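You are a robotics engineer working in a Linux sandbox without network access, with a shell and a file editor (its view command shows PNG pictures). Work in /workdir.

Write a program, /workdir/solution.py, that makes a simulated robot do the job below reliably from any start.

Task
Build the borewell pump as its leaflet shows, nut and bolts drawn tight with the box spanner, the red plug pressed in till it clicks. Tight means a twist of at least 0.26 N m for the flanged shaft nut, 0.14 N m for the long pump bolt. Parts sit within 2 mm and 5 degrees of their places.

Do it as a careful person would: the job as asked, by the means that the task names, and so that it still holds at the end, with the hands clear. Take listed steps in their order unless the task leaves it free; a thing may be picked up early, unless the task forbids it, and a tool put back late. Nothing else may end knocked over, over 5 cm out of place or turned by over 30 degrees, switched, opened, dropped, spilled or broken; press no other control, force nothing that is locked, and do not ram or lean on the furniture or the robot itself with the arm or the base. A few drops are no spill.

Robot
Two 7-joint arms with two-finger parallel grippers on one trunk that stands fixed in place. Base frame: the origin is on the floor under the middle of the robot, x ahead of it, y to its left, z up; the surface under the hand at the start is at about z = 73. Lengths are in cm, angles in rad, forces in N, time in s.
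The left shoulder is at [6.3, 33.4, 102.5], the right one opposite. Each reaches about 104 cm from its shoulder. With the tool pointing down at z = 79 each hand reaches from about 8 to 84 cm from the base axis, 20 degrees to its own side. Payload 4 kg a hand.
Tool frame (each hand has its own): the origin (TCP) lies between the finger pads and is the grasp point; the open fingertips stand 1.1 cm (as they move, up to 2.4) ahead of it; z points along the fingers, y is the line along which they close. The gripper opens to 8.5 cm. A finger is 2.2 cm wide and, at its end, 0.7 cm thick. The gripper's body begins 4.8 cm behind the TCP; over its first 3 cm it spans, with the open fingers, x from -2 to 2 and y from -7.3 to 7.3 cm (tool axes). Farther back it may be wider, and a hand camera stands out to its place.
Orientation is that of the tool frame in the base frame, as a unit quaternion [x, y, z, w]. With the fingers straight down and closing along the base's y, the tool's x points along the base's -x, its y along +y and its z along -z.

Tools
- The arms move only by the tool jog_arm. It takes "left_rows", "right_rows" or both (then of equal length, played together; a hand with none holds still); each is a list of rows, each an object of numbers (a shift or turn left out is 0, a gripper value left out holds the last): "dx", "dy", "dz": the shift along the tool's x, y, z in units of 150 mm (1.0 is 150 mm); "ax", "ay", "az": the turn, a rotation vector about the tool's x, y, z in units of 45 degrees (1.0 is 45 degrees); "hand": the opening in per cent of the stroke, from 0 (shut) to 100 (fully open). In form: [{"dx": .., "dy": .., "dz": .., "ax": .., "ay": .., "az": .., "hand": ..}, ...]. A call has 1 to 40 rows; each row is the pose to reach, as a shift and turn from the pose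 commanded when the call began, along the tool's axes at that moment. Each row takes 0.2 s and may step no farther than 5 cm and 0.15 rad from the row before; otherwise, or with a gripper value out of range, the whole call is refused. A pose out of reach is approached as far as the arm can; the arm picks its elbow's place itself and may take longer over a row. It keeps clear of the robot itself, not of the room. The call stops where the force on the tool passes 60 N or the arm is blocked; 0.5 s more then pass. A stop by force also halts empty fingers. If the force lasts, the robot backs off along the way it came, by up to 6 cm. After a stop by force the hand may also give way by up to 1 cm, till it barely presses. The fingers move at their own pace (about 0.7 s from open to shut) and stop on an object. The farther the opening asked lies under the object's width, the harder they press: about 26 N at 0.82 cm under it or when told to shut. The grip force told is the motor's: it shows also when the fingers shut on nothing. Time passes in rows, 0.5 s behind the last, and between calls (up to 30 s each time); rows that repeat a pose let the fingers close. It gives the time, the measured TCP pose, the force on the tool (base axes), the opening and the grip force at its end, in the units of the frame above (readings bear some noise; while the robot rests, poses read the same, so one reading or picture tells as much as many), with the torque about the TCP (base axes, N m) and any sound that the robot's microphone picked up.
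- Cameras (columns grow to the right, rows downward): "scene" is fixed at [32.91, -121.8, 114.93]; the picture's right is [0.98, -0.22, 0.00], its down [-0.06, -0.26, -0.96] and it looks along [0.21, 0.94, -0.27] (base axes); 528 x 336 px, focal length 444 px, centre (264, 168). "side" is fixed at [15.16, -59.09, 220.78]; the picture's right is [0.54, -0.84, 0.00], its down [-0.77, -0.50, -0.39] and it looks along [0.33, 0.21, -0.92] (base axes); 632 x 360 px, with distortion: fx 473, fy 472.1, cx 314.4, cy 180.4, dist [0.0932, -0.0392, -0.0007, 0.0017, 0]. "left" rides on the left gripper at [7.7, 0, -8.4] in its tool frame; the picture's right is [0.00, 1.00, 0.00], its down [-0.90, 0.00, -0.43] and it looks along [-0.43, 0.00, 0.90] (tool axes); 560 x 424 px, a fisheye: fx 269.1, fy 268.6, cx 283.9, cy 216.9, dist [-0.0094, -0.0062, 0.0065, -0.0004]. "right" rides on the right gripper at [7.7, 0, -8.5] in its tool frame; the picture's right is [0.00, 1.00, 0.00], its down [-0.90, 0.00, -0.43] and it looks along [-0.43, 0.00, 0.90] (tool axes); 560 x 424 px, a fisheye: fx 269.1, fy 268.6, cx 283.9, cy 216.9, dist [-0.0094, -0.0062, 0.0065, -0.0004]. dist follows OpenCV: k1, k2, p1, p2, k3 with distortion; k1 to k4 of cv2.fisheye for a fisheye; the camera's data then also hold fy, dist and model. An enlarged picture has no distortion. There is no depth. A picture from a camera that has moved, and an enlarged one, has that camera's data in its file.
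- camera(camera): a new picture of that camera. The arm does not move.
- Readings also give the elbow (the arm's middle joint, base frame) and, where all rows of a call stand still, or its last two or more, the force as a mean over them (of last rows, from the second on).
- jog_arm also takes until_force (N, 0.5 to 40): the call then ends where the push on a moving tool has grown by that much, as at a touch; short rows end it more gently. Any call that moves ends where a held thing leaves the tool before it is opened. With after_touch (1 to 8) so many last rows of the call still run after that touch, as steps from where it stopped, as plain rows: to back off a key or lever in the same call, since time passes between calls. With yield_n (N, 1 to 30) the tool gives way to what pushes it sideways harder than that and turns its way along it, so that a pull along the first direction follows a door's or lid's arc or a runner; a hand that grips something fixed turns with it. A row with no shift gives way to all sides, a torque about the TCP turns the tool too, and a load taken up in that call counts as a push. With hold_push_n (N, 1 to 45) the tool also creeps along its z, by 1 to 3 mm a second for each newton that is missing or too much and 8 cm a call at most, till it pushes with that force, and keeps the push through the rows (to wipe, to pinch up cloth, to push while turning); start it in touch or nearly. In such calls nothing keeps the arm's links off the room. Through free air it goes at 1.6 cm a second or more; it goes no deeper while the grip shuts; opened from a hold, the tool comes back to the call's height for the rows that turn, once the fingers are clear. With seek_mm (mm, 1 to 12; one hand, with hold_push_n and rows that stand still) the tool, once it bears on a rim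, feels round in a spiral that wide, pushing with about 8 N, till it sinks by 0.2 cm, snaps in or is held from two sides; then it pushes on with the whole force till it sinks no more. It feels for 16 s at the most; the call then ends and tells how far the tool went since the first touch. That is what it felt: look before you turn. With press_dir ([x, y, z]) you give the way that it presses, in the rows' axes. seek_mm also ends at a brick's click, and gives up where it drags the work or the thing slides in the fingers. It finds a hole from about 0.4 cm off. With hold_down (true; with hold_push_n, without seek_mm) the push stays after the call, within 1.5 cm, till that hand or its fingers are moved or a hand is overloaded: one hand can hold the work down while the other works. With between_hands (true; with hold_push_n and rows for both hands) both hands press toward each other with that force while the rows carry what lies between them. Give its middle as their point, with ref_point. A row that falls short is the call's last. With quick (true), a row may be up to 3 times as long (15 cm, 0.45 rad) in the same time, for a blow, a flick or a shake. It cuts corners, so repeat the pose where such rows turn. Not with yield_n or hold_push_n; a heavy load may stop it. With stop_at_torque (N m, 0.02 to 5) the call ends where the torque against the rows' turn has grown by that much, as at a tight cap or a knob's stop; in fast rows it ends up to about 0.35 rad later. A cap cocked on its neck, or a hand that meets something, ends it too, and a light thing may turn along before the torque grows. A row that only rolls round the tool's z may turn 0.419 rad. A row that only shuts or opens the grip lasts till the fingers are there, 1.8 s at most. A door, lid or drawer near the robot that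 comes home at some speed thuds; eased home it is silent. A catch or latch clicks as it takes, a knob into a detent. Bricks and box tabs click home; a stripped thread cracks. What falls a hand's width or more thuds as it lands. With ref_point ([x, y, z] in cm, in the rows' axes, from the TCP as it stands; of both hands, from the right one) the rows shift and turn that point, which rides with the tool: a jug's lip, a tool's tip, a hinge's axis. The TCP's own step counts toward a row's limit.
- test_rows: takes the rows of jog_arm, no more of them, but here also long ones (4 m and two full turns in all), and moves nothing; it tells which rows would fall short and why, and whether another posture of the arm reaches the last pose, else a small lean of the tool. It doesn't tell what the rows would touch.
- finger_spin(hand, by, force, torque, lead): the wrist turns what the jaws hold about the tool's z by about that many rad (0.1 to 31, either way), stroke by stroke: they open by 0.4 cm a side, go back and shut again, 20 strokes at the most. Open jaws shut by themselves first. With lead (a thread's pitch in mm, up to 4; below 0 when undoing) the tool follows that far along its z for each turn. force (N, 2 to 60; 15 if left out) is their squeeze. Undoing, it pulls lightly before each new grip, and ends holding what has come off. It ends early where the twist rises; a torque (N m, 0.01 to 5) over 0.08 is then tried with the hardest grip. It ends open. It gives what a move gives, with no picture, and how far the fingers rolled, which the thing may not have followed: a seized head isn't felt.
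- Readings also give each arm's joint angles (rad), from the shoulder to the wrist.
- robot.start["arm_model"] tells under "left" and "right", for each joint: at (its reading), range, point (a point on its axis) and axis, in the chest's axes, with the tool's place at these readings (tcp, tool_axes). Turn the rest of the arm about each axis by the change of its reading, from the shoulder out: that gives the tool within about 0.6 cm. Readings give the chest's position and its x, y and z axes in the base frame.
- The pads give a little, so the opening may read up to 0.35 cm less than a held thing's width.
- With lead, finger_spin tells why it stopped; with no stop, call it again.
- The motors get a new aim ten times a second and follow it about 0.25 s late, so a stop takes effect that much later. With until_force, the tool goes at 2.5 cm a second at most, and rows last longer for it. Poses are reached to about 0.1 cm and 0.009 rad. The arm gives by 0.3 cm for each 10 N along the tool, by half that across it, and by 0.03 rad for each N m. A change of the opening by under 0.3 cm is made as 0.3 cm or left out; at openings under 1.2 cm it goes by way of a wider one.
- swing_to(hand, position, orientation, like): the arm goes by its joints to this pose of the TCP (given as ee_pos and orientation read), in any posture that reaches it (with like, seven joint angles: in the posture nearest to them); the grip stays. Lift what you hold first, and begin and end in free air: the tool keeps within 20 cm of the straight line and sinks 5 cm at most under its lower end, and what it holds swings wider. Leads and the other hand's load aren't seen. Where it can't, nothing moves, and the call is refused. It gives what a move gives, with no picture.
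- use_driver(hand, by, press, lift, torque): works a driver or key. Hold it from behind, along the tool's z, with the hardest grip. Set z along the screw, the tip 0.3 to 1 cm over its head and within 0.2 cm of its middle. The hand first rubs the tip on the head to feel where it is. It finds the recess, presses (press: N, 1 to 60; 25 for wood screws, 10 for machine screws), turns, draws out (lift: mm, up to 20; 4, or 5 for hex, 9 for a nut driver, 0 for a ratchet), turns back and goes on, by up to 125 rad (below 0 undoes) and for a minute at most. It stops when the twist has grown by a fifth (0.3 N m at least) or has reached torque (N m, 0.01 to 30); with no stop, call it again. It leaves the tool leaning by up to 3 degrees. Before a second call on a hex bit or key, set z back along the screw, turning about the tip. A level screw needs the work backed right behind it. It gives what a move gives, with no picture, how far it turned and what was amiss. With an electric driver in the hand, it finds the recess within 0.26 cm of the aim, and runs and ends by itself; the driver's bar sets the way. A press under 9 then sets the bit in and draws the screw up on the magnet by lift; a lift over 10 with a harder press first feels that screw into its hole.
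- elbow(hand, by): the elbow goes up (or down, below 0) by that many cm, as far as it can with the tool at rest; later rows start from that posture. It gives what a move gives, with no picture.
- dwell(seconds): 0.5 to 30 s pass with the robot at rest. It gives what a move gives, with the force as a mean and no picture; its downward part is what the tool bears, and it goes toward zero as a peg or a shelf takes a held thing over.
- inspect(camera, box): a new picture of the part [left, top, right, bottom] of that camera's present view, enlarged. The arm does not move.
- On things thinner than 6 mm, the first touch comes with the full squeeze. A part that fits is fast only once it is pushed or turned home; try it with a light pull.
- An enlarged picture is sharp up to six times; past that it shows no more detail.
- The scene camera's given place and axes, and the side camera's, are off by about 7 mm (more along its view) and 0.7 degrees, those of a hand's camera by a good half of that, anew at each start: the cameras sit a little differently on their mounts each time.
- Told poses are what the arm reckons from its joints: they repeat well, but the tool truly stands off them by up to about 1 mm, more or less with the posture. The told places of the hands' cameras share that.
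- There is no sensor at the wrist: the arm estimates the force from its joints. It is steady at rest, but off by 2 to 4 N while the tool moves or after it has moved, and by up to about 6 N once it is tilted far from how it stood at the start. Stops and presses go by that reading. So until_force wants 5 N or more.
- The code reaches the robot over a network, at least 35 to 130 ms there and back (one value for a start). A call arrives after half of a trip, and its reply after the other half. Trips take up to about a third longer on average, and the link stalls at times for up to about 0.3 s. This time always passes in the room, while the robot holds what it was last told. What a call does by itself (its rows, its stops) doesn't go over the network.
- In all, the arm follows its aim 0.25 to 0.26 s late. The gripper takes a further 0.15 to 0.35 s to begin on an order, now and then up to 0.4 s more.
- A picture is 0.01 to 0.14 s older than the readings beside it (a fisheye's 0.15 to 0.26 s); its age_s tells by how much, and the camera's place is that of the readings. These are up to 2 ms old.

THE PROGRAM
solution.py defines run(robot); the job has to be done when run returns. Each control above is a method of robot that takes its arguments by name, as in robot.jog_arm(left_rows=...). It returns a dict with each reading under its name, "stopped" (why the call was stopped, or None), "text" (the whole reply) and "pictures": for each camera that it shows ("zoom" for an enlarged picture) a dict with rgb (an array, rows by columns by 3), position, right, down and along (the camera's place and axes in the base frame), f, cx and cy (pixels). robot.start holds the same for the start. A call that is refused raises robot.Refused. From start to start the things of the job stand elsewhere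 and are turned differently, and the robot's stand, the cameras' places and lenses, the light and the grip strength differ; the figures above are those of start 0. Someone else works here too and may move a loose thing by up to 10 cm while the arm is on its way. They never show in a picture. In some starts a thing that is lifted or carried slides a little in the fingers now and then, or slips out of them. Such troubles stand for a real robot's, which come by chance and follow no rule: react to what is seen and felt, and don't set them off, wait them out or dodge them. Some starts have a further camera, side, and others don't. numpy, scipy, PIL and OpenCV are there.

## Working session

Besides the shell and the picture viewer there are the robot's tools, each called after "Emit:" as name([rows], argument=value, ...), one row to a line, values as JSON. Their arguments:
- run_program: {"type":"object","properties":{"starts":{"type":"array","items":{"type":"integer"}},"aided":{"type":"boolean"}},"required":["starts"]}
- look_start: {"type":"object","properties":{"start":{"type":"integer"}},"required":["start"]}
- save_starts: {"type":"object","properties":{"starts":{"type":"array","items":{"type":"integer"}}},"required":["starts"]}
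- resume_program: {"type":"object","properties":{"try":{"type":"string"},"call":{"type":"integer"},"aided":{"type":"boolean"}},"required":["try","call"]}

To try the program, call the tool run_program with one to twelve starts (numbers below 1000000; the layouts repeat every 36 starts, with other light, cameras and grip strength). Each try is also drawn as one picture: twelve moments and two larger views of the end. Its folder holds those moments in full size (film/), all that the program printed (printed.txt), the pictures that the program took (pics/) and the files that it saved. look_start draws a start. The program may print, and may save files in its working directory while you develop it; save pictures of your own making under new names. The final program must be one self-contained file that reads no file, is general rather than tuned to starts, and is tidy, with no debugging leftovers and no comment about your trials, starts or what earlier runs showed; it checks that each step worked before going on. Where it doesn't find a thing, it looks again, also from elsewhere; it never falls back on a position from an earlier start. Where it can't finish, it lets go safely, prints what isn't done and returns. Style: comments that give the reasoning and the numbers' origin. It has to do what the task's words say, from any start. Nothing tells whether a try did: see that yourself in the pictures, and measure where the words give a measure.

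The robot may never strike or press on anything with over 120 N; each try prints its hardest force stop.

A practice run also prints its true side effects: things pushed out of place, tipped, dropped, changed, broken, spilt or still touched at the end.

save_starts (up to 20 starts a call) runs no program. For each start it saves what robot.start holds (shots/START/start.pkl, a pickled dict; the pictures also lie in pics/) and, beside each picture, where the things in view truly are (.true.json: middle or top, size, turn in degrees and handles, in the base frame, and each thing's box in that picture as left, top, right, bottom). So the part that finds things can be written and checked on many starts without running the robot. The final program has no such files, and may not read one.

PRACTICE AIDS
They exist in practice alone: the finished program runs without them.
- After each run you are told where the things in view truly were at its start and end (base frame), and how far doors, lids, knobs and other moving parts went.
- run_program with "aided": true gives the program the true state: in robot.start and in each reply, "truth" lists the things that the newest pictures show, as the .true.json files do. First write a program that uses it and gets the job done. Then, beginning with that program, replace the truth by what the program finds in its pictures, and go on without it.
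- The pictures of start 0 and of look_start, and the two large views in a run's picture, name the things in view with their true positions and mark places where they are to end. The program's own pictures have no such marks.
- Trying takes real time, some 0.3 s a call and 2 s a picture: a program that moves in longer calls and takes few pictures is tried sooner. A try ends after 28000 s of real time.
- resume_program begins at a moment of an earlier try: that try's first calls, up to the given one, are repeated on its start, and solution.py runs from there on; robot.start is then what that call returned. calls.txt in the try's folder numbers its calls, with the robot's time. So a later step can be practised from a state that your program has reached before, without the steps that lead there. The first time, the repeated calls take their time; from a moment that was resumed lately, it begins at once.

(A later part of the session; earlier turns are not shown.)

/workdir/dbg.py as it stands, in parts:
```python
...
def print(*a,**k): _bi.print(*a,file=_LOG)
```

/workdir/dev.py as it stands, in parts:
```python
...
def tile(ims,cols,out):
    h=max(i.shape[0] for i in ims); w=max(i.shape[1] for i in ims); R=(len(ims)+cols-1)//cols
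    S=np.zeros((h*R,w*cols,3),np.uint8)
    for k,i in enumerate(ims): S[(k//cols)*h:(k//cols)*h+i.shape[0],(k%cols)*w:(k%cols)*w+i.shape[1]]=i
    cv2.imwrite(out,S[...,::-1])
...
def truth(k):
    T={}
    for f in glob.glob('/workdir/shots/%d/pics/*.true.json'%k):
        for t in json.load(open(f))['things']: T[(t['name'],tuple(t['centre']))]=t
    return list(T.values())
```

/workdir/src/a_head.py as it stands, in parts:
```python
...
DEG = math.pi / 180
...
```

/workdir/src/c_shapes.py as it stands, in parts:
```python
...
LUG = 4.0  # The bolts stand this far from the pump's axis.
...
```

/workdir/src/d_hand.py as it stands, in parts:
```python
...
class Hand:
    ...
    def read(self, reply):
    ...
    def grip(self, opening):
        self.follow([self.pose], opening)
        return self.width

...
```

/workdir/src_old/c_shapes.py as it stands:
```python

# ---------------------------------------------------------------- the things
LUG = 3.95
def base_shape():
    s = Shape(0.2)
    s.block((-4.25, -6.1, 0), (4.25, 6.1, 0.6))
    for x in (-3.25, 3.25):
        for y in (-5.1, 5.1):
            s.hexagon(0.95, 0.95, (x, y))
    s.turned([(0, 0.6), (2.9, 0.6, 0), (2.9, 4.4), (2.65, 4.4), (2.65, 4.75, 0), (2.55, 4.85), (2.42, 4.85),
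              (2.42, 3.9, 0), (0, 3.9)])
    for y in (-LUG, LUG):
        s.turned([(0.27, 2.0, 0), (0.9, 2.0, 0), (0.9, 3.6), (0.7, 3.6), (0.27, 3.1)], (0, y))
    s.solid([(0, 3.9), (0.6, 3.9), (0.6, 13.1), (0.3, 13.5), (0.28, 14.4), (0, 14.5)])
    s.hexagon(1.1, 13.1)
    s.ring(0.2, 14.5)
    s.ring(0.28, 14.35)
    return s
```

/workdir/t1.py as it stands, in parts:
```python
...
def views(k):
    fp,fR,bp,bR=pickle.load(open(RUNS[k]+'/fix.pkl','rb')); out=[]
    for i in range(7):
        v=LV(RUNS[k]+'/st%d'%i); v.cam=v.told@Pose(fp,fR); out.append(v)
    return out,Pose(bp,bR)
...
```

```bash
cd /workdir && cat src/c_shapes.py src/d_hand.py
```

```text
# ---------------------------------------------------------------- the things
# Outlines are (radius, height) in cm from each thing's own underside, measured on the parts.

SOCKET = [(2.4, 0.48), (2.68, 0.48), (2.77, 0), (2.9, 0)]
LUG = 4.0  # The bolts stand this far from the pump's axis.
BOLT = 16.6  # A bolt's whole length.


def spigot(z):
    """The rim of a casing part whose shoulder is at z; the next part's socket goes over it."""
    return [(2.9, z), (2.645, z), (2.645, z + 0.33), (2.524, z + 0.45), (2.4, z + 0.45)]


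def base_shape():
    shape = Shape(0.2).block((-4.59, -6.6, 0), (4.59, 6.6, 0.55))
    for corner in ((3.5, 5.5), (-3.5, 5.5), (-3.5, -5.5), (3.5, -5.5)):
        shape.hexagon(1.04, 1.0, corner)
    shape.turned([(0, 0.55), (2.9, 0.55, 0)] + spigot(4.5) + [(2.4, 3.9, 0), (0, 3.9)])
    for y in (-LUG, LUG):
        shape.turned([(0.31, 2.7, 0), (0.895, 2.7), (0.895, 4.1), (0.67, 4.1), (0.31, 3.75)], (0, y))
    shape.solid([(0, 3.9), (0.55, 3.9), (0.55, 13.3), (0.28, 13.7), (0.28, 14.6), (0.17, 14.69), (0, 14.69)])
    for corner in hex_corners(1.11, 5.0):
        shape.line(corner, corner + 8 * UP, unit(corner * [1, 1, 0]))
    shape.gap = 0.06
    return shape.hexagon(1.11, 13.3).ring(0.2, 14.69)


def head_shape():
    shape = Shape().turned(SOCKET + [(2.9, 2.35), (2.65, 2.6), (1.64, 2.6), (1.64, 4.2), (1.4, 4.2),
                                     (1.3, 4.09), (1.3, 2.24), (2.4, 2.24, 0)])
    for y in (-LUG, LUG):
        shape.turned([(0.325, 0.5), (0.745, 0.5), (0.745, 2.6), (0.477, 2.6), (0.325, 2.44)], (0, y))
    return shape


def rack_shape():
    shape = Shape(0.25).block((-2.2, -8, 0), (2.2, 8, 4.4))
    for y, r in ((-4.7, 0.99), (1.7, 0.38), (6.2, 0.38)):
        shape.ring(r, 4.41, (0, y), (-1, 1))
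    return shape


def leaflet_shape():
    """The leaflet's board: its foot runs along y, and it leans back toward x at 60 degrees."""
    shape = Shape(1.0)
    left, right, up = np.array([0, 21.3, 0.05]), np.array([0, -21.3, 0.05]), np.array([15, 0, 26])
    return shape.line(left, right, UP).line(left, left + up, UP).line(right, right + up, UP)


class Kind:
    """One sort of thing.
    bulk: the room that it takes, a box of half sizes x and y grown by a radius, and its height.
    colour: log(red / green), log(blue / green) and log(green), each less the table's; taken so,
    they stay the same in any light. `face` is the height at which most of that colour shows.
    period: the turn in degrees after which it looks the same (0 if it is round).
    grip: the width across which the fingers take it, the heights between which that wall runs,
    and the least height that the fingertips have to keep."""

    def __init__(self, name, shape, bulk, colour, face, period=0, grip=(0, 0, 0, 0)):
        self.name, self.shape, self.bulk, self.colour, self.face = name, shape, bulk, colour, face
        self.period, self.radius, self.height = period * DEG, bulk[2], bulk[3]
        self.width, self.wall, self.floor = grip[0], grip[1:3], grip[3]


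BROWN, STEEL = (0.24, -0.08, -0.55), (-0.13, 0.2, 0.0)
BASE = Kind('base', base_shape(), (4.6, 6.6, 0, 0.55), (0.51, 0.04, -0.75), 0.55, 180)
RACK = Kind('rack', rack_shape(), (2.2, 8, 0, 4.4), BROWN, 3.5, 180)
TRAY = Kind('tray', Shape(0.25).block((-1.57, -4.5, 0), (1.57, 4.5, 0.6)), (1.57, 4.5, 0, 0.6), BROWN, 0.6, 180)
LEAFLET = Kind('leaflet', leaflet_shape(), (1.5, 21.3, 0, 2.6), (-0.14, 0.17, 0.5), 2.6, 360)
SPANNER = Kind('spanner', None, (3.2, 0.8, 0, 9.8), (0.08, -0.68, 0.2), 9.3, 180)
WASHER = Kind('washer', Shape().turned([(0.69, 0), (1.5, 0), (1.5, 0.4), (0.756, 0.4), (0.69, 0.32)]),
              (0, 0, 1.5, 0.4), (0.62, 0, -0.45), 0.4, 0, (3.0, 0, 0.4, -0.45))
IMPELLER = Kind('impeller',
                Shape().turned([(0.6, 0, 0), (1.3, 0), (1.3, 0.5), (2.25, 0.5), (2.25, 1.2), (0.9, 1.2),
                                (0.9, 2.0), (0.6, 2.0, 0)]).hexagon(1.16, 2.0, out=(-1, 1)),
                (0, 0, 2.25, 2.0), (-0.14, 0.22, -0.85), 1.0, 60, (4.5, 0.5, 1.2, 0.2))
BOWL = Kind('bowl', Shape().turned(SOCKET + spigot(2.0)).turned([(1, 1.49), (2.11, 1.49), (2.11, 1.6), (1, 1.6)]),
            (0, 0, 2.9, 2.45), (-0.09, 0.055, 0.28), 1.5, 0, (5.8, 0, 2.0, 0.25))
SLEEVE = Kind('sleeve', Shape().turned([(0.72, 0), (0.945, 0), (0.945, 1.2), (0.748, 1.2), (0.668, 1.1)]),
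              (0, 0, 0.945, 1.2), BROWN, 0.7, 0, (1.89, 0, 1.2, 0.2))
NUT = Kind('nut', Shape(0.06).turned([(0.31, 0), (0.95, 0), (0.95, 0.11), (0.875, 0.23), (0.5, 0.23, 0),
                                      (0.5, 1.0, 0), (0.31, 1.0)]).hexagon(1.0, 1.0),
           (0, 0, 0.95, 1.0), STEEL, 0.3, 60, (1.0, 0.23, 1.0, 0.33))
VALVE = Kind('valve body', Shape().turned(SOCKET + spigot(3.4) + [(2.4, 2.95), (1.44, 2.95), (1.35, 2.82),
                                                                  (1.35, 2.6), (2.4, 2.6, 0)]),
             (0, 0, 2.9, 3.85), STEEL, 2.4, 0, (5.8, 0, 3.4, 0.9))
POPPET = Kind('poppet',
              Shape().turned([(0, 0), (1.135, 0), (1.29, 0.15), (1.29, 0.6), (1.9, 0.6), (1.9, 0.8), (1.805, 0.8),
                              (1.805, 0.94), (1.65, 1.1), (0.64, 1.1), (0.64, 2.48), (0.54, 2.6), (0, 2.6)]),
              (0, 0, 1.9, 2.6), (-0.54, 0.69, -0.57), 1.0, 0, (1.28, 1.1, 2.48, 1.25))
HEAD = Kind('head', head_shape(), (0, 1.85, 2.9, 4.2), (0.12, -0.2, -0.35), 1.8, 180, (3.28, 2.6, 4.2, 2.75))
PLUG = Kind('plug', Shape().turned([(0, 0), (1.25, 0), (1.25, 0.65), (1.8, 0.65), (1.8, 1.55), (1.65, 1.7), (0, 1.7)]),
            (0, 0, 1.8, 1.7), (0.8, 0, -0.7), 1.3, 0, (3.6, 0.65, 1.55, 0.25))


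# ---------------------------------------------------------------- one arm

UPPER_ARM, FOREARM, WRIST = 42.07, 31.43, 30.95  # Link lengths of the arm model; the last ends at the TCP.
STROKE = 8.5
PLUMB = 25.5 * DEG  # With the fingers leaning this much, the hand's camera looks straight down.


class Hand:
    """An arm with its gripper and camera. `pose` is where the tool was last sent or seen: rows
    are reckoned from it, so that the noise of the readings stays out of the moves."""

    def __init__(self, robot, side):
        self.robot, self.side = robot, side
        self.read(robot.start)
        self.pose = self.measured
        self.lens = View(robot.start['pictures'][side])
        self.mounts = [self.measured.inv() @ self.lens.told]
        self.fix = Pose([0, 0, 0])
        chest = Pose(robot.start['chest position'], np.transpose(robot.start['chest axes']))
        self.shoulder = chest(robot.start['arm_model'][side]['point'][1])
        self.inward = -np.sign(self.shoulder[1])  # Headings grow toward the other arm by this sign.

    def read(self, reply):
        def own(key):
            return np.array(reply[f'{self.side}_{key}'], float)
        self.reply = reply
        self.measured = Pose(own('ee_pos'), Rotation.from_quat(own('orientation')).as_matrix())
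        self.force, self.torque, self.joints = own('force'), own('wrist_torque'), own('joint angles')
        self.width = float(own('gripper_width'))
        return reply

    @property
    def mount(self):
        """The camera's told pose in the tool frame, as a mean over all pictures so far."""
        first = self.mounts[0]
        return first.nudged(np.median([mount.beyond(first) for mount in self.mounts], axis=0))

    def bearing(self, point):
        return math.atan2(point[1] - self.shoulder[1], point[0] - self.shoulder[0])

    def heading(self, pose):
        """The way that the camera's side faces, within half a turn of straight out from the
        shoulder; the wrist's dead zone lies at that half turn."""
        out = self.bearing(pose.p)
        return out + wrap(math.atan2(pose.R[0, 1], -pose.R[1, 1]) - out)

    def bend(self, pose):
        """How far the wrist bends at this pose with the elbow up; None if it is out of reach."""
        span = pose.p - WRIST * pose.R[:, 2] - self.shoulder
        d = np.linalg.norm(span)
        if not 27 < d < UPPER_ARM + FOREARM - 0.9:  # Near full stretch the arm gets inexact.
            return None
        along = (UPPER_ARM ** 2 - FOREARM ** 2 + d * d) / (2 * d)
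        elbow = span * along / d + math.sqrt(UPPER_ARM ** 2 - along ** 2) * unit(UP - span * span[2] / d ** 2)
        bend = math.acos(np.clip(unit(span - elbow) @ pose.R[:, 2], -1, 1))
        return bend if bend < 1.95 else None  # The joint ends at 2.04 rad.

    def glide(self, start, goal, step, turn=0.13):
        """Poses from start to goal, at most `step` cm and `turn` rad apart."""
        swivel = self.heading(goal) - self.heading(start)
        rest = Rotation.from_matrix(start.R.T @ about_z(-swivel) @ goal.R).as_rotvec()
        n = max(1, math.ceil(max(np.linalg.norm(goal.p - start.p) / step,
                                 (abs(swivel) + np.linalg.norm(rest)) / turn)))
        return [Pose(start.p + t * (goal.p - start.p), about_z(t * swivel) @ start.R @ spin(t * rest))
                for t in np.arange(1, n + 1) / n]

    def rows(self, poses, opening=None):
        rows = []
        for pose in poses:
            by = (self.pose.inv() @ pose).beyond(Pose([0, 0, 0])) / np.repeat([15, 45 * DEG], 3)
            rows.append(dict(zip(('dx', 'dy', 'dz', 'ax', 'ay', 'az'), by.tolist())))
            if opening is not None:
                rows[-1]['hand'] = float(np.clip(100 * opening / STROKE, 0, 100))
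        return {self.side + '_rows': rows}

    def follow(self, poses, opening=None, **options):
        """Plays the poses as rows; False if the arm was stopped or fell short."""
        for i in range(0, len(poses), 40):
            reply = self.read(self.robot.jog_arm(**self.rows(poses[i:i + 40], opening), **options))
            self.pose = poses[i:i + 40][-1]
            off = self.measured.beyond(self.pose)
            if reply['stopped'] or np.linalg.norm(off[:3]) > 0.6 or np.linalg.norm(off[3:]) > 0.04:
                self.pose = self.measured
                return False
        return True

    def move(self, goal, step=2.0, **options):
        return self.follow(self.glide(self.pose, goal, step), **options)

    def shift(self, by, step=1.0, **options):
        return self.move(self.pose.moved(by), step, **options)

    def grip(self, opening):
        self.follow([self.pose], opening)
        return self.width

    def swing(self, goal):
        """Goes by the joints into the elbow-up posture, in which the wrist is far from its limits."""
        like = [-self.bearing(goal.p), 0.3, 0, 1.8, 0, 0.8, 0]
        self.read(self.robot.swing_to(hand=self.side, position=goal.p.tolist(), like=like,
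                                      orientation=Rotation.from_matrix(goal.R).as_quat().tolist()))
        self.pose = self.measured

    def aimed(self, eye, heading, lean=PLUMB):
        """The tool pose that puts the camera at `eye`."""
        R = hand_axes(heading, lean)
        return Pose(eye - R @ self.mount.p, R)

    def look(self, point=None, radius=0.0):
        """A picture, enlarged to `radius` cm around a point if one is given."""
        # Pictures lag by up to 0.26 s, so the arm has to have been at rest for that long.
        self.read(self.robot.dwell(seconds=0.5))
        if point is None:
            picture = self.robot.camera(camera=self.side)['pictures'][self.side]
        else:
            camera = self.pose @ self.mount @ self.fix
            size = self.lens.size
            half = self.lens.f[0] * radius / max(np.linalg.norm(point - camera.p), radius)
            half = int(np.clip(half, 40, size[1] // 2))
            u, v = np.clip(self.lens.project(point, camera), half, size - half).astype(int).tolist()
            reply = self.robot.inspect(camera=self.side, box=[u - half, v - half, u + half, v + half])
            picture = reply['pictures']['zoom']
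        view = View(picture, self.fix, opening=self.width)
        self.mounts.append(self.measured.inv() @ view.told)
        self.pose = view.tool = view.told @ self.mount.inv()
        return view
```

```bash
cd /workdir && cat src/e_calib.py src/f_survey.py mk.sh dbg.py ex2.py dev.py t1.py t2.py
```

```text
def calibrate(hand, base, travel):
    """Finds how the hand's camera truly sits, from views of the base with the hand turned and
    leaned in several ways: only the true mount makes them all agree. Gives the base's pose."""
    views = []
    for turn, lean in ((60, 25), (90, 0), (30, 48), (0, 25), (-35, 25), (-60, 48), (-70, 25), (-90, 0), (0, 0)):
        R = hand_axes(hand.bearing(base.p) + turn * DEG * hand.inward, lean * DEG)
        camera = R @ hand.mount.R
        tool = Pose(base.p + 5 * UP - 27 * camera[:, 2] - R @ hand.mount.p, R)
        if hand.bend(tool) is not None:
            travel(tool)
            views.append(hand.look(base.p + 5 * UP, 8.5))
    for span, loose in ((2.0, 0.6), (0.3, 0.3)):
        fits = []
        for view in views:
            view.cam = view.told @ hand.fix
            guesses = [base.moved(k * loose * unit(view.cam.p - base.p)) for k in range(-3, 4)]
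            fit = locate(view, BASE.shape, guesses, span, leeway(loose, 1.0), 3)
            if fit.score > 0.4:
                # The told pose of the tool is itself off by some 0.5 mm and 0.07 degrees.
                noise = fit.cov + leeway(0.05, 0.07) ** 2
                fits.append((view.told, view.cam.inv() @ fit.pose, np.linalg.inv(np.linalg.cholesky(noise))))
        if len(fits) < 4:
            raise Trouble('the base does not show clearly enough to set the camera by')

        def unpack(x):
            return Pose(x[:3], spin(x[3:6])), Pose(base.p + x[6:9], about_z(base.yaw + x[9]))

        def misfit(x):
            fix, pose = unpack(x)
            prior = x[:6] / np.repeat([0.6, 0.6 * DEG], 3)  # How far the cameras are said to be off.
            return np.concatenate([prior] + [white @ (told @ fix @ seen).beyond(pose) for told, seen, white in fits])

        hand.fix, base = unpack(least_squares(misfit, np.zeros(10), loss='soft_l1', f_scale=2).x)
    return base


# ---------------------------------------------------------------- finding things by their colour

GRAIN = 0.2  # cm per cell of the maps.


class Survey:
    """Maps of the table from a round of pictures, out to the reach of the arms."""

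    def __init__(self, views, table, blind=()):
        """`blind` lists boxes (low, high) that hide what is behind them."""
        self.views, self.table, self.blind = views, table, blind
        self.cells = np.dstack(np.meshgrid(np.arange(10, 105, GRAIN), np.arange(-100, 50, GRAIN), 0.0))
        self.free = np.ones(self.cells.shape[:2], bool)
        self.tints = []
        for view in views:
            log = np.log(view.smooth(0.6))
            tint = np.dstack([log[..., 0] - log[..., 1], log[..., 2] - log[..., 1], log[..., 1]])
            under, weight = self.sample(view, tint, table)
            self.tints.append(tint - np.median(under[weight > 0.1], axis=0))  # Most of it is bare table.
        # How unlike the table each pixel is: wood varies far more in brightness than in hue.
        self.odd = [np.linalg.norm(tint / np.float32([0.03, 0.04, 0.3]), axis=2) for tint in self.tints]
        self.wood = self.mosaic([np.clip(3.5 - odd, 0, 1) for odd in self.odd], table)

    def sample(self, view, image, z):
        """The image on the map's cells at height z, and how well the view shows each of them."""
        places = self.cells[2::5, 2::5] + z * UP
        flat = places.reshape(-1, 3)
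        weight = view.shows(flat) * np.clip(1 - np.hypot(*(flat - view.cam.p)[:, :2].T) / 42, 0, 1) ** 2
        for low, high in self.blind:
            weight *= ~crosses_box(flat, view.cam.p, low, high)
        uv, weight = (cv2.resize(np.float32(a), self.cells.shape[1::-1])
                      for a in (view.project(places), cv2.erode(weight.reshape(places.shape[:2]), None)))
        return cv2.remap(image, uv, None, cv2.INTER_LINEAR), weight

    def mosaic(self, images, z):
        samples = [self.sample(view, image, z) for view, image in zip(self.views, images)]
        return sum(image * weight for image, weight in samples) / (sum(weight for _, weight in samples) + 1e-4)

    def likeness(self, colour, z):
        """Per cell, the share of the pictures in which it has this colour rather than the table's."""
        spread = np.float32(np.abs(colour) * 0.15 + [0.035, 0.035, 0.22])
        owns = [np.linalg.norm((tint - np.float32(colour)) / spread, axis=2) for tint in self.tints]
        return self.mosaic([np.clip((odd - own) / 1.5, 0, 1) * np.clip(3.2 - own, 0, 1)
                            for odd, own in zip(self.odd, owns)], z)

    def claim(self, pose, bulk):
        """Marks a thing's outline as explained, so that nothing else is sought there."""
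        self.free &= outside(pose.inv()(self.cells), bulk) > 0.7

    def sightings(self, kind, count=1, lift=0.0, least=0.2):
        """The best places where the kind's colour fills its outline and bare wood surrounds it."""
        like = self.likeness(kind.colour, self.table + lift + kind.face) * self.free
        around = 1.0 * like + 0.5 * (1 - self.wood) * self.free
        half = int((math.hypot(*kind.bulk[:2]) + kind.radius + 2.5) / GRAIN)
        grid = np.dstack(np.meshgrid(*[np.arange(-half, half + 1) * GRAIN] * 2, 0.0))
        yaws = np.arange(0, kind.period, 4 * DEG) if kind.bulk[1] else [0.0]
        scores = []
        for yaw in yaws:
            local = grid @ about_z(yaw)
            out = outside(local, kind.bulk)
            inside, band = out <= 0, (out > 0.7) & (out < 2.2)
            if kind is LEAFLET:  # Only its foot is sought; the rest of the board rises behind that.
                band &= local[..., 0] < kind.bulk[0]
            scores.append(cv2.filter2D(like, -1, inside / inside.sum()) - cv2.filter2D(around, -1, band / band.sum()))
        best, found = np.max(scores, axis=0), []
        while len(found) < count and best.max() > least:
            cell = np.unravel_index(best.argmax(), best.shape)
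            yaw = yaws[np.argmax([score[cell] for score in scores])]
            found.append(Pose(self.cells[cell] + (self.table + lift) * UP, about_z(yaw)))
            found[-1].score = best.max()
            self.claim(found[-1], kind.bulk)
            best[outside(found[-1].inv()(self.cells), kind.bulk) < kind.radius + 1] = -1
        return found


def outside(points, bulk):
    """How far points lie outside of a thing's outline as seen from above, in its own frame."""
    beyond = np.abs(points[..., :2]) - bulk[:2]
    return np.linalg.norm(np.maximum(beyond, 0), axis=-1) + np.minimum(beyond.max(-1), 0) - bulk[2]
#!/bin/bash
cd /workdir; cat src/*.py "$@" > solution.py; python3 -c "import ast;ast.parse(open('solution.py').read())" && wc -l solution.py


# ======================= development only
import pickle as _pk, time as _time
np.set_printoptions(precision=3, suppress=True, linewidth=200, legacy='1.25')
_N=[0]
def dump(view,name):
    _N[0]+=1
    d={k:v for k,v in view.__dict__.items() if k not in('soft','fields')}
    for k in ('told','cam','tool'): d[k]=None if d[k] is None else (d[k].p,d[k].R)
    _pk.dump(d,open(name+'.pkl','wb'))
import builtins as _bi
_LOG=open('log.txt','w',buffering=1)
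say=_bi.print
def print(*a,**k): _bi.print(*a,file=_LOG)
def run(robot):
    Lh,R=Hand(robot,'left'),Hand(robot,'right')
    Lh.move(Pose([42,42,113],Lh.pose.R),4)
    def st(a,rho,z=108): return R.aimed(np.r_[(R.shoulder+rho*level(a*DEG))[:2],z],(a+60)*DEG)
    R.swing(st(0,50,115))
    base=None
    for k,(a,rho) in enumerate([(0,48),(22,66),(45,45),(-10,32),(-38,52),(-20,68),(3,68)]):
        R.move(st(a,rho),4); v=R.look(); dump(v,'st%d'%k)
        if k==0:
            base=max((locate(v,BASE.shape,[p.moved(UP*dz) for dz in (-1,0,1)],.8,leeway(.5,[0,0,3])) for s,p in sightings(v,BASE.shape,.55,math.pi,73,.2)[:6]),key=lambda f:f.score)
            print(base.pose.p,base.pose.yaw,base.score)
    lk=R.look
    def look(*a):
        v=lk(*a); dump(v,'cal%d'%_N[0]); print(R.joints); return v
    R.look=look
    b=calibrate(R,base.pose,lambda t:R.move(t,4))
    print('base',b.p,b.yaw/DEG,'fix',R.fix.beyond(Pose([0,0,0]))/np.repeat([1,DEG],3),'mount',R.mount.p)
    _pk.dump((R.fix.p,R.fix.R,b.p,b.R),open('fix.pkl','wb'))
    R.look=lk
    if abs(robot.start['right_ee_pos'][0]-51.89)<0.2:
        R.move(R.aimed(b.p+32*UP,1.1),4); R.look()
        rng=np.random.default_rng(0)
        for s in (0,0,.03,.03,.03,.1,.1,.1,.3,.3,.3,1,1,1,3,3,3):
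            p0=R.pose; g=p0.moved(s*level(rng.uniform(0,7))); R.move(g); R.look(); print(s,R.pose.beyond(g)/np.repeat([1,DEG],3),R.force,R.torque)
import pickle, glob, json, sys, os, time
import numpy as np, cv2
np.set_printoptions(precision=3,suppress=True,linewidth=160)
for f in sorted(glob.glob('/workdir/src/*.py')): exec(compile(open(f).read(),f,'exec'))
def L(f): return pickle.load(open(f+'.pkl','rb'))
def overlay(view,shape,pose,gain=1.0,up=1,col=(0,255,0),im=None):
    if im is None:
        im=(255*(view.rgb/255.)**(1/gain)).astype(np.uint8)
        im=cv2.resize(im,None,fx=up,fy=up,interpolation=cv2.INTER_CUBIC)
    pts,_=view.edge_points(shape,pose)
    for u,v in (view.project(pose(pts))+0.5)*up-0.5:
        cv2.circle(im,(int(round(u*8)),int(round(v*8))),7,col,-1,cv2.LINE_AA,3)
    return im
def tile(ims,cols,out):
    h=max(i.shape[0] for i in ims); w=max(i.shape[1] for i in ims); R=(len(ims)+cols-1)//cols
    S=np.zeros((h*R,w*cols,3),np.uint8)
    for k,i in enumerate(ims): S[(k//cols)*h:(k//cols)*h+i.shape[0],(k%cols)*w:(k%cols)*w+i.shape[1]]=i
    cv2.imwrite(out,S[...,::-1])
def label(im,t): cv2.putText(im,t,(4,14),0,0.5,(255,255,0),1,cv2.LINE_AA); return im
def P6(x): return Pose(x[:3],spin(x[3:]))
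def bundle(pics,build,D,poses,pose_of,pose_sig,fix0=None,fix_sig=(.4,.4,.4,.007,.007,.007),dsig=0.15,fixed=(),tool_sig=(.03,.0005),reach=(0.12,0.08,0.05,0.03,0.02,0.02),tools=None,verbose=True):
    "dims D (dict), object poses (list), pose_of[view]; returns D,poses,fix,views"
    keys=[k for k in D if k not in fixed]; D=dict(D); D0=dict(D); fix=fix0 or Pose([0,0,0])
    nv=len(pics); err=[Pose([0,0,0]) for _ in pics]
    sig=np.r_[fix_sig,np.tile(pose_sig,len(poses)) if np.ndim(pose_sig)==1 else np.ravel(pose_sig),np.tile([tool_sig[0]]*3+[tool_sig[1]]*3,nv),[dsig]*len(keys)]
    tot=np.zeros(len(sig)); views=[View(p,None,*(tools[i] if tools else ())) for i,p in enumerate(pics)]
    def state(x):
        f=fix@P6(x[:6]); ps=[Pose(p.p+x[6+6*i:9+6*i],spin(x[9+6*i:12+6*i])@p.R) for i,p in enumerate(poses)]
        o=6+6*len(poses); es=[e@P6(x[o+6*i:o+6*i+6]) for i,e in enumerate(err)]
        d=dict(D); d.update({k:D[k]+x[o+6*nv+i] for i,k in enumerate(keys)})
        return f,ps,es,d
    for rc in reach:
        s=build(D); obs=[]
        for i,v in enumerate(views):
            v.cam=v.told@fix@err[i]; pose=poses[pose_of[i]]
            idx=np.nonzero(~s.hides(s.off,pose.inv()(v.cam.p))&v.shows(pose(s.pts)))[0]
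            R=max(1.6,rc*v.scale(pose(s.pts[idx].mean(0))))
            uv,n=v.normals(pose,s.pts[idx],s.tan[idx]); m,w=v.match(uv,n,R,max(1.0,round(R/2.5)/2))
            obs.append((idx,uv+n*m[:,None],n,w,R/2.5))
        def res(x,dims=False):
            f,ps,es,d=state(x); pts=build(d).pts if dims else s.pts
            if len(pts)!=len(s.pts): return None
            return np.concatenate([((v.project(ps[pose_of[i]](pts[o[0]]),v.told@f@es[i])-o[1])*o[2]).sum(1) for i,(v,o) in enumerate(zip(views,obs))])
        r0=res(tot*0); Jm=np.zeros((len(r0),len(sig)))
        for j in range(len(sig)):
            if sig[j]>0:
                for e in (1e-5,-1e-5):
                    x=np.zeros(len(sig)); x[j]=e; r=res(x,j>=len(sig)-len(keys))
                    if r is not None: Jm[:,j]=(r-r0)/e*sig[j]; break
        W=np.concatenate([o[3] for o in obs]); G=np.concatenate([np.full(len(o[3]),o[4]) for o in obs]); st=np.zeros(len(sig))
        for _ in range(5):
            w=W/(1+((r0+Jm@st)/G)**2)/G**2/10
            H=Jm.T@(Jm*w[:,None])+np.eye(len(sig))
            st=np.linalg.solve(H,-Jm.T@(w*r0)-tot)
        tot+=st; fix,poses,err,D=state(st*sig); left=r0+Jm@st
    sd=np.sqrt(np.diag(np.linalg.inv(H)))*sig
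    for i,v in enumerate(views): v.cam=v.told@fix@err[i]
    if verbose:
        print('score %.2f'%(W*np.exp(-(left/1.6/G)**2)).mean(),'fix',fix.p,Rotation.from_matrix(fix.R).as_rotvec()/DEG,'sd',sd[:3],sd[3:6]/DEG)
        print({k:round(D[k],3) for k in D}); print('  sd',{k:round(sd[len(sig)-len(keys)+i],3) for i,k in enumerate(keys) if sd[len(sig)-len(keys)+i]>0.015})
    return D,poses,fix,views,err
np.set_printoptions(legacy='1.25')
def rect(view,O,U,V,ur,vr,s=100,gain=1.0,step=0.5):
    u=np.arange(ur[0],ur[1],1/s); v=np.arange(vr[1],vr[0],-1/s)
    P=np.array(O,float)+u[None,:,None]*np.array(U,float)+v[:,None,None]*np.array(V,float)
    im=cv2.remap(view.rgb,view.project(P).astype(np.float32),None,cv2.INTER_CUBIC)
    if gain!=1: im=(255*(im/255.)**(1/gain)).astype(np.uint8)
    o=im.copy()
    for g in np.arange(np.ceil(ur[0]/step)*step,ur[1],step):
        x=int(round((g-ur[0])*s)); cv2.line(o,(x,0),(x,len(v)),(0,255,255),1)
    for g in np.arange(np.ceil(vr[0]/step)*step,vr[1],step):
        y=int(round((vr[1]-g)*s)); cv2.line(o,(0,y),(len(u),y),(0,255,255),1)
    im=cv2.addWeighted(im,0.75,o,0.25,0)
    for g in np.arange(np.ceil(ur[0]/step/2)*step*2,ur[1],step*2): cv2.putText(im,'%g'%g,(int((g-ur[0])*s)+2,10),0,0.35,(255,0,255),1)
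    for g in np.arange(np.ceil(vr[0]/step/2)*step*2,vr[1],step*2): cv2.putText(im,'%g'%g,(2,int((vr[1]-g)*s)-2),0,0.35,(255,0,255),1)
    return im
def ray(view,uv):
    x=(np.array(uv,float)-view.centre)/view.f
    return unit(view.cam.R@np.r_[x,1])
def tri(*obs):
    A=0;b=0
    for v,uv in obs:
        d=ray(v,uv); M=np.eye(3)-np.outer(d,d); A=A+M; b=b+M@v.cam.p
    return np.linalg.solve(A,b)
def onz(v,uv,z):
    d=ray(v,uv); return v.cam.p+d*(z-v.cam.p[2])/d[2]
def LV(f):
    d=pickle.load(open(f if f.endswith('.pkl') else f+'.pkl','rb')); v=View.__new__(View); v.__dict__.update(d); v.soft={}; v.fields={}
    for k in ('told','cam','tool'):
        if d[k] is not None: setattr(v,k,Pose(*d[k]))
    return v
def truth(k):
    T={}
    for f in glob.glob('/workdir/shots/%d/pics/*.true.json'%k):
        for t in json.load(open(f))['things']: T[(t['name'],tuple(t['centre']))]=t
    return list(T.values())
from dev import *
RUNS={7:'runs/010_start7',**{k:'runs/011_start%d'%k for k in (0,2,4,5,9,11)}}
PL={7:(36.3,-45.9)}
def views(k):
    fp,fR,bp,bR=pickle.load(open(RUNS[k]+'/fix.pkl','rb')); out=[]
    for i in range(7):
        v=LV(RUNS[k]+'/st%d'%i); v.cam=v.told@Pose(fp,fR); out.append(v)
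    return out,Pose(bp,bR)
AN={'impeller':(1.1,2.0,1.2),'bowl':(1.3,2.7,2),'body':(1.6,2.7,3.4),'head':(1.5,2.6,2.8),'poppet':(0,1.6,1.1),'sleeve':(.6,.9,1.0),'washer':(.85,1.35,1.9),'nut':(.4,.85,1.6)}
if __name__=='__main__':
  S={}
  for k in RUNS:
    V,b=views(k)
    for v in V:
        im,valid,pl=v.flattened(73); tab=np.median(np.log(im[valid&(pl[...,0]>22)&(pl[...,0]<78)&(pl[...,1]>-82)]),0)
        def samp(n,c,r0,r1,z):
            a=np.linspace(0,6.28,24)[:,None]; r=np.linspace(r0,r1,4)[None]
            P=np.c_[(c[0]+r*np.cos(a)).ravel(),(c[1]+r*np.sin(a)).ravel(),np.full(96,73+z)]
            if not v.shows(P).all() or np.hypot(*(v.cam.p[:2]-c[:2]))>30: return
            x=np.log(cv2.remap(v.smooth(.6),np.float32(v.project(P))[None],None,cv2.INTER_LINEAR)[0])-tab
            S.setdefault(n,{}).setdefault(k,[]).append(np.median(np.c_[x[:,0]-x[:,1],x[:,2]-x[:,1],x[:,1]],0))
        for t in truth(k):
            n=t['name'].split()[-1]
            if n in AN: samp(n,np.array(t['centre']),*AN[n])
        samp('plate',b([3.6,0,0]),0,.4,.55); samp('rack',b([13.6,22,0]),0,.5,4.4); samp('tray',b([6.2,18.7,0]),0,.4,.6); samp('handle',b([14.5,18.8,0]),0,.5,9.7)
        samp('leaflet',b([23,-5,0]),0,.6,2.4)
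        for q in ((-8,0),(0,30),(-20,30),(25,35),(10,-50),(-25,-20)): samp('table',b([*q,0]),0,.7,0)
  for n in S:
    A=np.vstack([np.array(x) for x in S[n].values()])
    print(n,len(A),'med',np.median(A,0),'min',A.min(0),'max',A.max(0),' | 9:',np.median(S[n].get(9,[[0]*3]),0))
from t1 import *
import copy
for k in RUNS:
    V,b=views(k); t=time.time(); S=Survey(V,b.p[2]); T=truth(k); print('== start',k)
    if k==7: 
        for v,ti in zip(V,S.tints):
            u,w=v.project(np.array([36.3,-45.9,74.5])).astype(int)
            if v.shows(np.array([[36.3,-45.9,74.5]]))[0]: print(ti[w,u])
    def what(p):
        for t in T:
            e=np.hypot(*(np.array(t['centre'])-p.p)[:2])
            if e<1: return t['name'].split()[-1][:3]+'%.1f'%e
        return '(%.1f,%.1f,%d)'%(*(p.p-b.p)[:2],p.yaw/DEG)
    for kind,lift,n in ((BASE,0,1),(LEAFLET,0,1),(SPANNER,0,1),(RACK,0,1),(WASHER,1.5,1),(TRAY,0,1),(VALVE,0,1),(BOWL,0,4),(HEAD,0,1),(IMPELLER,0,4),(POPPET,0,1),(PLUG,0,1),(SLEEVE,0,1)):
        fr=S.free.copy(); F=S.sightings(kind,n+1,lift,-1); S.free=fr
        if kind not in (SPANNER,WASHER): 
            for p in F[:n]: S.claim(p,kind.bulk)
        print(kind.name[:4],' '.join('%.2f%s'%(p.score,what(p)) for p in F[:n]),'|%.2f%s'%(F[n].score,what(F[n]) if F[n].score>.6*F[n-1].score else ''),end='; ')
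    print('%.1fs'%(time.time()-t))
```

View /workdir/start0/pics/000_scene.png

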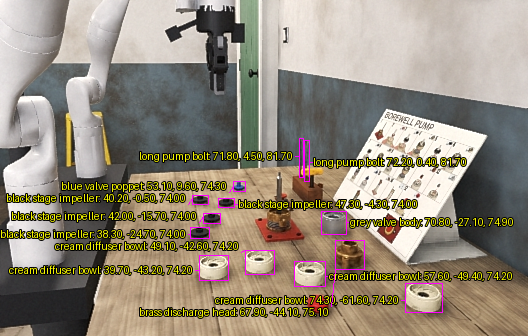

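```bash
cd /workdir && ls runs runs/011_start0 | head -70; cat arm.py | head -60; python3 - <<'E'
from dev import *
for t in truth(0): print({k:v for k,v in t.items() if k!='box'})
E
```

```text
runs:
002_start3
003_start3
004_start3
005_start3
006_start3
007_start3
009_start7
010_start7
011_start0
011_start11
011_start2
011_start4
011_start5
011_start9

runs/011_start0:
cal10.pkl
cal11.pkl
cal12.pkl
cal13.pkl
cal14.pkl
cal15.pkl
cal7.pkl
cal8.pkl
cal9.pkl
calls.txt
film
film.png
fix.pkl
log.txt
pics
printed.txt
solution.py
st0.pkl
st1.pkl
st2.pkl
st3.pkl
st4.pkl
st5.pkl
st6.pkl
import numpy as np, pickle
from scipy.spatial.transform import Rotation as Rot
class Arm:
    def __init__(s,start,h):
        m=start['arm_model'][h]; c=np.array(start['chest position']); A=np.array(start['chest axes']).T
        s.q0=np.array(m['at']); s.rng=np.array(m['range'])
        s.pt=np.array(m['point'])@A.T+c; s.ax=np.array(m['axis'])@A.T; s.ax/=np.linalg.norm(s.ax,axis=1)[:,None]
        s.tcp=A@np.array(m['tcp'])+c; s.R=A@np.array(m['tool_axes']).T
    def fk(s,q):
        R=np.eye(3); t=np.zeros(3); P=[];Z=[]
        for i in range(7):
            p=R@s.pt[i]+t; z=R@s.ax[i]; P.append(p); Z.append(z)
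            Q=Rot.from_rotvec(z*(q[i]-s.q0[i])).as_matrix()
            R=Q@R; t=Q@(t-p)+p
        return R@s.tcp+t,R@s.R,np.array(P),np.array(Z)
    def ik(s,p,R,q,it=100):
        q=np.array(q,float)
        for k in range(it):
            p0,R0,P,Z=s.fk(q)
            e=np.r_[(p-p0)/30,Rot.from_matrix(R@R0.T).as_rotvec()]
            if np.linalg.norm(e)<2e-4: break
            J=np.vstack([np.cross(Z,p0-P).T/30,Z.T])
            free=np.ones(7,bool)
            for _ in range(3):
                Jf=J*free
                d=Jf.T@np.linalg.solve(Jf@Jf.T+1e-3*np.eye(6),e)
                bad=((q+d<s.rng[:,0])&(d<0))|((q+d>s.rng[:,1])&(d>0))
                bad&=(np.minimum(q-s.rng[:,0],s.rng[:,1]-q)<1e-6)
                if not bad.any(): break
                free&=~bad
            d*=min(1,0.3/np.abs(d).max())
            q=np.clip(q+d,s.rng[:,0],s.rng[:,1])
        return q,np.linalg.norm(e)
if __name__=='__main__':
    np.set_printoptions(precision=3,suppress=True,linewidth=150)
    for k in range(12):
        st=pickle.load(open(f'shots/{k}/start.pkl','rb'))
        print(k,st['left_ee_pos'],st['left_joint angles'],st['right_ee_pos'],st['right_joint angles'],st['chest position'],list(st['pictures']))
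        for h in ('left','right'):
            p=st['pictures'][h]; R=Rot.from_quat(st[h+'_orientation']).as_matrix()
            print('    ',h,R.T@(p['position']-st[h+'_ee_pos']),R.T@p['along'],R.T@p['right'],p['f'],p['fy'],p['cx'],p['cy'],p['rgb'].shape,p.get('model'))
    a=Arm(st,'right'); p,R,P,Z=a.fk(np.zeros(7)); print(p,R,P,Z)
    a=Arm(st,'left'); p,R,P,Z=a.fk(np.zeros(7)); print(p,R,P,Z)
{'name': 'fibre thrust washer', 'centre': [63.7, -3.8, 74.7], 'size': [3.0, 3.0, 0.4], 'yaw': -90.0, 'tilt': 0, 'foot_top_z': [74.5, 74.9]}
{'name': 'black stage impeller', 'centre': [40.2, -0.5, 74.0], 'size': [4.5, 4.5, 2.0], 'yaw': -94.0, 'tilt': 0, 'foot_top_z': [73.0, 75.0]}
{'name': 'cream diffuser bowl', 'centre': [57.6, -49.4, 74.2], 'size': [5.8, 5.8, 2.4], 'yaw': 7.0, 'tilt': 0, 'foot_top_z': [73.0, 75.5]}
{'name': 'black stage impeller', 'centre': [38.3, -24.7, 74.0], 'size': [4.5, 4.5, 2.0], 'yaw': 118.0, 'tilt': 0, 'foot_top_z': [73.0, 75.0]}
{'name': 'cream diffuser bowl', 'centre': [39.7, -43.2, 74.2], 'size': [5.8, 5.8, 2.4], 'yaw': 95.0, 'tilt': 0, 'foot_top_z': [73.0, 75.5]}
{'name': 'black stage impeller', 'centre': [42.0, -15.7, 74.0], 'size': [4.5, 4.5, 2.0], 'yaw': 62.0, 'tilt': 0, 'foot_top_z': [73.0, 75.0]}
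{'name': 'cream diffuser bowl', 'centre': [49.1, -42.6, 74.2], 'size': [5.8, 5.8, 2.4], 'yaw': 105.0, 'tilt': 0, 'foot_top_z': [73.0, 75.5]}
{'name': 'black stage impeller', 'centre': [47.3, -4.3, 74.0], 'size': [4.5, 4.5, 2.0], 'yaw': -80.0, 'tilt': 0, 'foot_top_z': [73.0, 75.0]}
{'name': 'cream diffuser bowl', 'centre': [74.3, -61.6, 74.2], 'size': [5.8, 5.8, 2.4], 'yaw': 61.0, 'tilt': 0, 'foot_top_z': [73.0, 75.5]}
{'name': 'bronze shaft sleeve', 'centre': [79.2, 6.7, 73.6], 'size': [1.9, 1.9, 1.2], 'yaw': 149.0, 'tilt': 0, 'foot_top_z': [73.0, 74.2]}
{'name': 'grey valve body', 'centre': [70.8, -27.1, 74.9], 'size': [5.8, 5.8, 3.8], 'yaw': 45.0, 'tilt': 0, 'foot_top_z': [73.0, 76.9]}
{'name': 'blue valve poppet', 'centre': [53.1, 9.6, 74.3], 'size': [3.8, 3.8, 2.6], 'yaw': 50.0, 'tilt': 0, 'foot_top_z': [73.0, 75.6]}
{'name': 'brass discharge head', 'centre': [67.9, -44.1, 75.1], 'size': [9.5, 5.8, 4.2], 'yaw': 58.0, 'tilt': 0, 'foot_top_z': [73.0, 77.2]}
{'name': 'flanged shaft nut', 'centre': [63.7, -8.5, 74.7], 'size': [1.9, 1.9, 1.0], 'yaw': -90.0, 'tilt': 0, 'foot_top_z': [74.2, 75.2]}
{'name': 'long pump bolt', 'centre': [71.8, 4.5, 81.7], 'size': [1.3, 1.3, 16.6], 'yaw': -90.0, 'tilt': 2, 'foot_top_z': [73.4, 90.0]}
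{'name': 'long pump bolt', 'centre': [72.2, 0.4, 81.7], 'size': [1.3, 1.3, 16.6], 'yaw': -90.0, 'tilt': 2, 'foot_top_z': [73.4, 90.0]}
```

```bash
cd /workdir && python3 - <<'E'
import re
s=open('src/c_shapes.py').read()
s=s.replace('''    grip: the width across which the fingers take it, the heights between which that wall runs,
    and the least height that the fingertips have to keep."""

    def __init__(self, name, shape, bulk, colour, face, period=0, grip=(0, 0, 0, 0)):
        self.name, self.shape, self.bulk, self.colour, self.face = name, shape, bulk, colour, face
        self.period, self.radius, self.height = period * DEG, bulk[2], bulk[3]
        self.width, self.wall, self.floor = grip[0], grip[1:3], grip[3]
''','''    grip: the width across which the fingers take it, and the height that their tips keep.
    more: further bulks that rise from it, each with its place."""

    def __init__(self, name, shape, bulk, colour, face, period=0, grip=(0, 0), more=()):
        self.name, self.shape, self.bulk, self.colour, self.face = name, shape, bulk, colour, face
        self.period, self.radius, self.height = period * DEG, bulk[2], bulk[3]
        self.width, self.floor = grip
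        self.blocks = [((0, 0), bulk), *more]
''')
s=re.sub(r'\(([\d.]+), [\d.]+, [\d.]+, (-?[\d.]+)\)\)\n(?=[A-Z]|$)', r'(\1, \2))\n', s)
s=s.replace("(0.51, 0.04, -0.75), 0.55, 180)","(0.51, 0.04, -0.75), 0.55, 180,\n            more=[((0, 0), (0, LUG, 0.9, 4.1)), ((0, 0), (0, 0, 2.9, 4.95)), ((0, 0), (0, 0, 0.64, 14.7))])")
s=s.replace("(-0.14, 0.17, 0.5), 2.6, 360)","(-0.14, 0.17, 0.5), 2.6, 360,\n               more=[((8 + z * 0.29, 0), (10 - z * 0.29, 21.3, 0, z + 2)) for z in range(0, 26, 2)])")
s=s.replace("(0.8, 0, -0.7)","(0.88, 0.16, -0.55)")
open('src/c_shapes.py','w').write(s)
E
tail -32 src/c_shapes.py; python3 - <<'E'
import cv2,numpy as np
from t1 import *
V,b=views(4); V2,b2=views(11)
tile([V[6].rgb,V[1].rgb,V2[6].rgb,V2[1].rgb],2,'v/a.png')
E
```

```text
BROWN, STEEL = (0.24, -0.08, -0.55), (-0.13, 0.2, 0.0)
BASE = Kind('base', base_shape(), (4.6, 6.6, 0, 0.55), (0.51, 0.04, -0.75), 0.55, 180,
            more=[((0, 0), (0, LUG, 0.9, 4.1)), ((0, 0), (0, 0, 2.9, 4.95)), ((0, 0), (0, 0, 0.64, 14.7))])
RACK = Kind('rack', rack_shape(), (2.2, 8, 0, 4.4), BROWN, 3.5, 180)
TRAY = Kind('tray', Shape(0.25).block((-1.57, -4.5, 0), (1.57, 4.5, 0.6)), (1.57, 4.5, 0, 0.6), BROWN, 0.6, 180)
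LEAFLET = Kind('leaflet', leaflet_shape(), (1.5, 21.3, 0, 2.6), (-0.14, 0.17, 0.5), 2.6, 360,
               more=[((8 + z * 0.29, 0), (10 - z * 0.29, 21.3, 0, z + 2)) for z in range(0, 26, 2)])
SPANNER = Kind('spanner', None, (3.2, 0.8, 0, 9.8), (0.08, -0.68, 0.2), 9.3, 180)
WASHER = Kind('washer', Shape().turned([(0.69, 0), (1.5, 0), (1.5, 0.4), (0.756, 0.4), (0.69, 0.32)]),
              (0, 0, 1.5, 0.4), (0.62, 0, -0.45), 0.4, 0, (3.0, -0.45))
IMPELLER = Kind('impeller',
                Shape().turned([(0.6, 0, 0), (1.3, 0), (1.3, 0.5), (2.25, 0.5), (2.25, 1.2), (0.9, 1.2),
                                (0.9, 2.0), (0.6, 2.0, 0)]).hexagon(1.16, 2.0, out=(-1, 1)),
                (0, 0, 2.25, 2.0), (-0.14, 0.22, -0.85), 1.0, 60, (4.5, 0.2))
BOWL = Kind('bowl', Shape().turned(SOCKET + spigot(2.0)).turned([(1, 1.49), (2.11, 1.49), (2.11, 1.6), (1, 1.6)]),
            (0, 0, 2.9, 2.45), (-0.09, 0.055, 0.28), 1.5, 0, (5.8, 0.25))
SLEEVE = Kind('sleeve', Shape().turned([(0.72, 0), (0.945, 0), (0.945, 1.2), (0.748, 1.2), (0.668, 1.1)]),
              (0, 0, 0.945, 1.2), BROWN, 0.7, 0, (1.89, 0.2))
NUT = Kind('nut', Shape(0.06).turned([(0.31, 0), (0.95, 0), (0.95, 0.11), (0.875, 0.23), (0.5, 0.23, 0),
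                                      (0.5, 1.0, 0), (0.31, 1.0)]).hexagon(1.0, 1.0),
           (0, 0, 0.95, 1.0), STEEL, 0.3, 60, (1.0, 0.33))
VALVE = Kind('valve body', Shape().turned(SOCKET + spigot(3.4) + [(2.4, 2.95), (1.44, 2.95), (1.35, 2.82),
                                                                  (1.35, 2.6), (2.4, 2.6, 0)]),
             (0, 0, 2.9, 3.85), STEEL, 2.4, 0, (5.8, 0.9))
POPPET = Kind('poppet',
              Shape().turned([(0, 0), (1.135, 0), (1.29, 0.15), (1.29, 0.6), (1.9, 0.6), (1.9, 0.8), (1.805, 0.8),
                              (1.805, 0.94), (1.65, 1.1), (0.64, 1.1), (0.64, 2.48), (0.54, 2.6), (0, 2.6)]),
              (0, 0, 1.9, 2.6), (-0.54, 0.69, -0.57), 1.0, 0, (1.28, 1.25))
HEAD = Kind('head', head_shape(), (0, 1.85, 2.9, 4.2), (0.12, -0.2, -0.35), 1.8, 180, (3.28, 2.75))
PLUG = Kind('plug', Shape().turned([(0, 0), (1.25, 0), (1.25, 0.65), (1.8, 0.65), (1.8, 1.55), (1.65, 1.7), (0, 1.7)]),
            (0, 0, 1.8, 1.7), (0.88, 0.16, -0.55), 1.3, 0, (3.6, 0.25))
```

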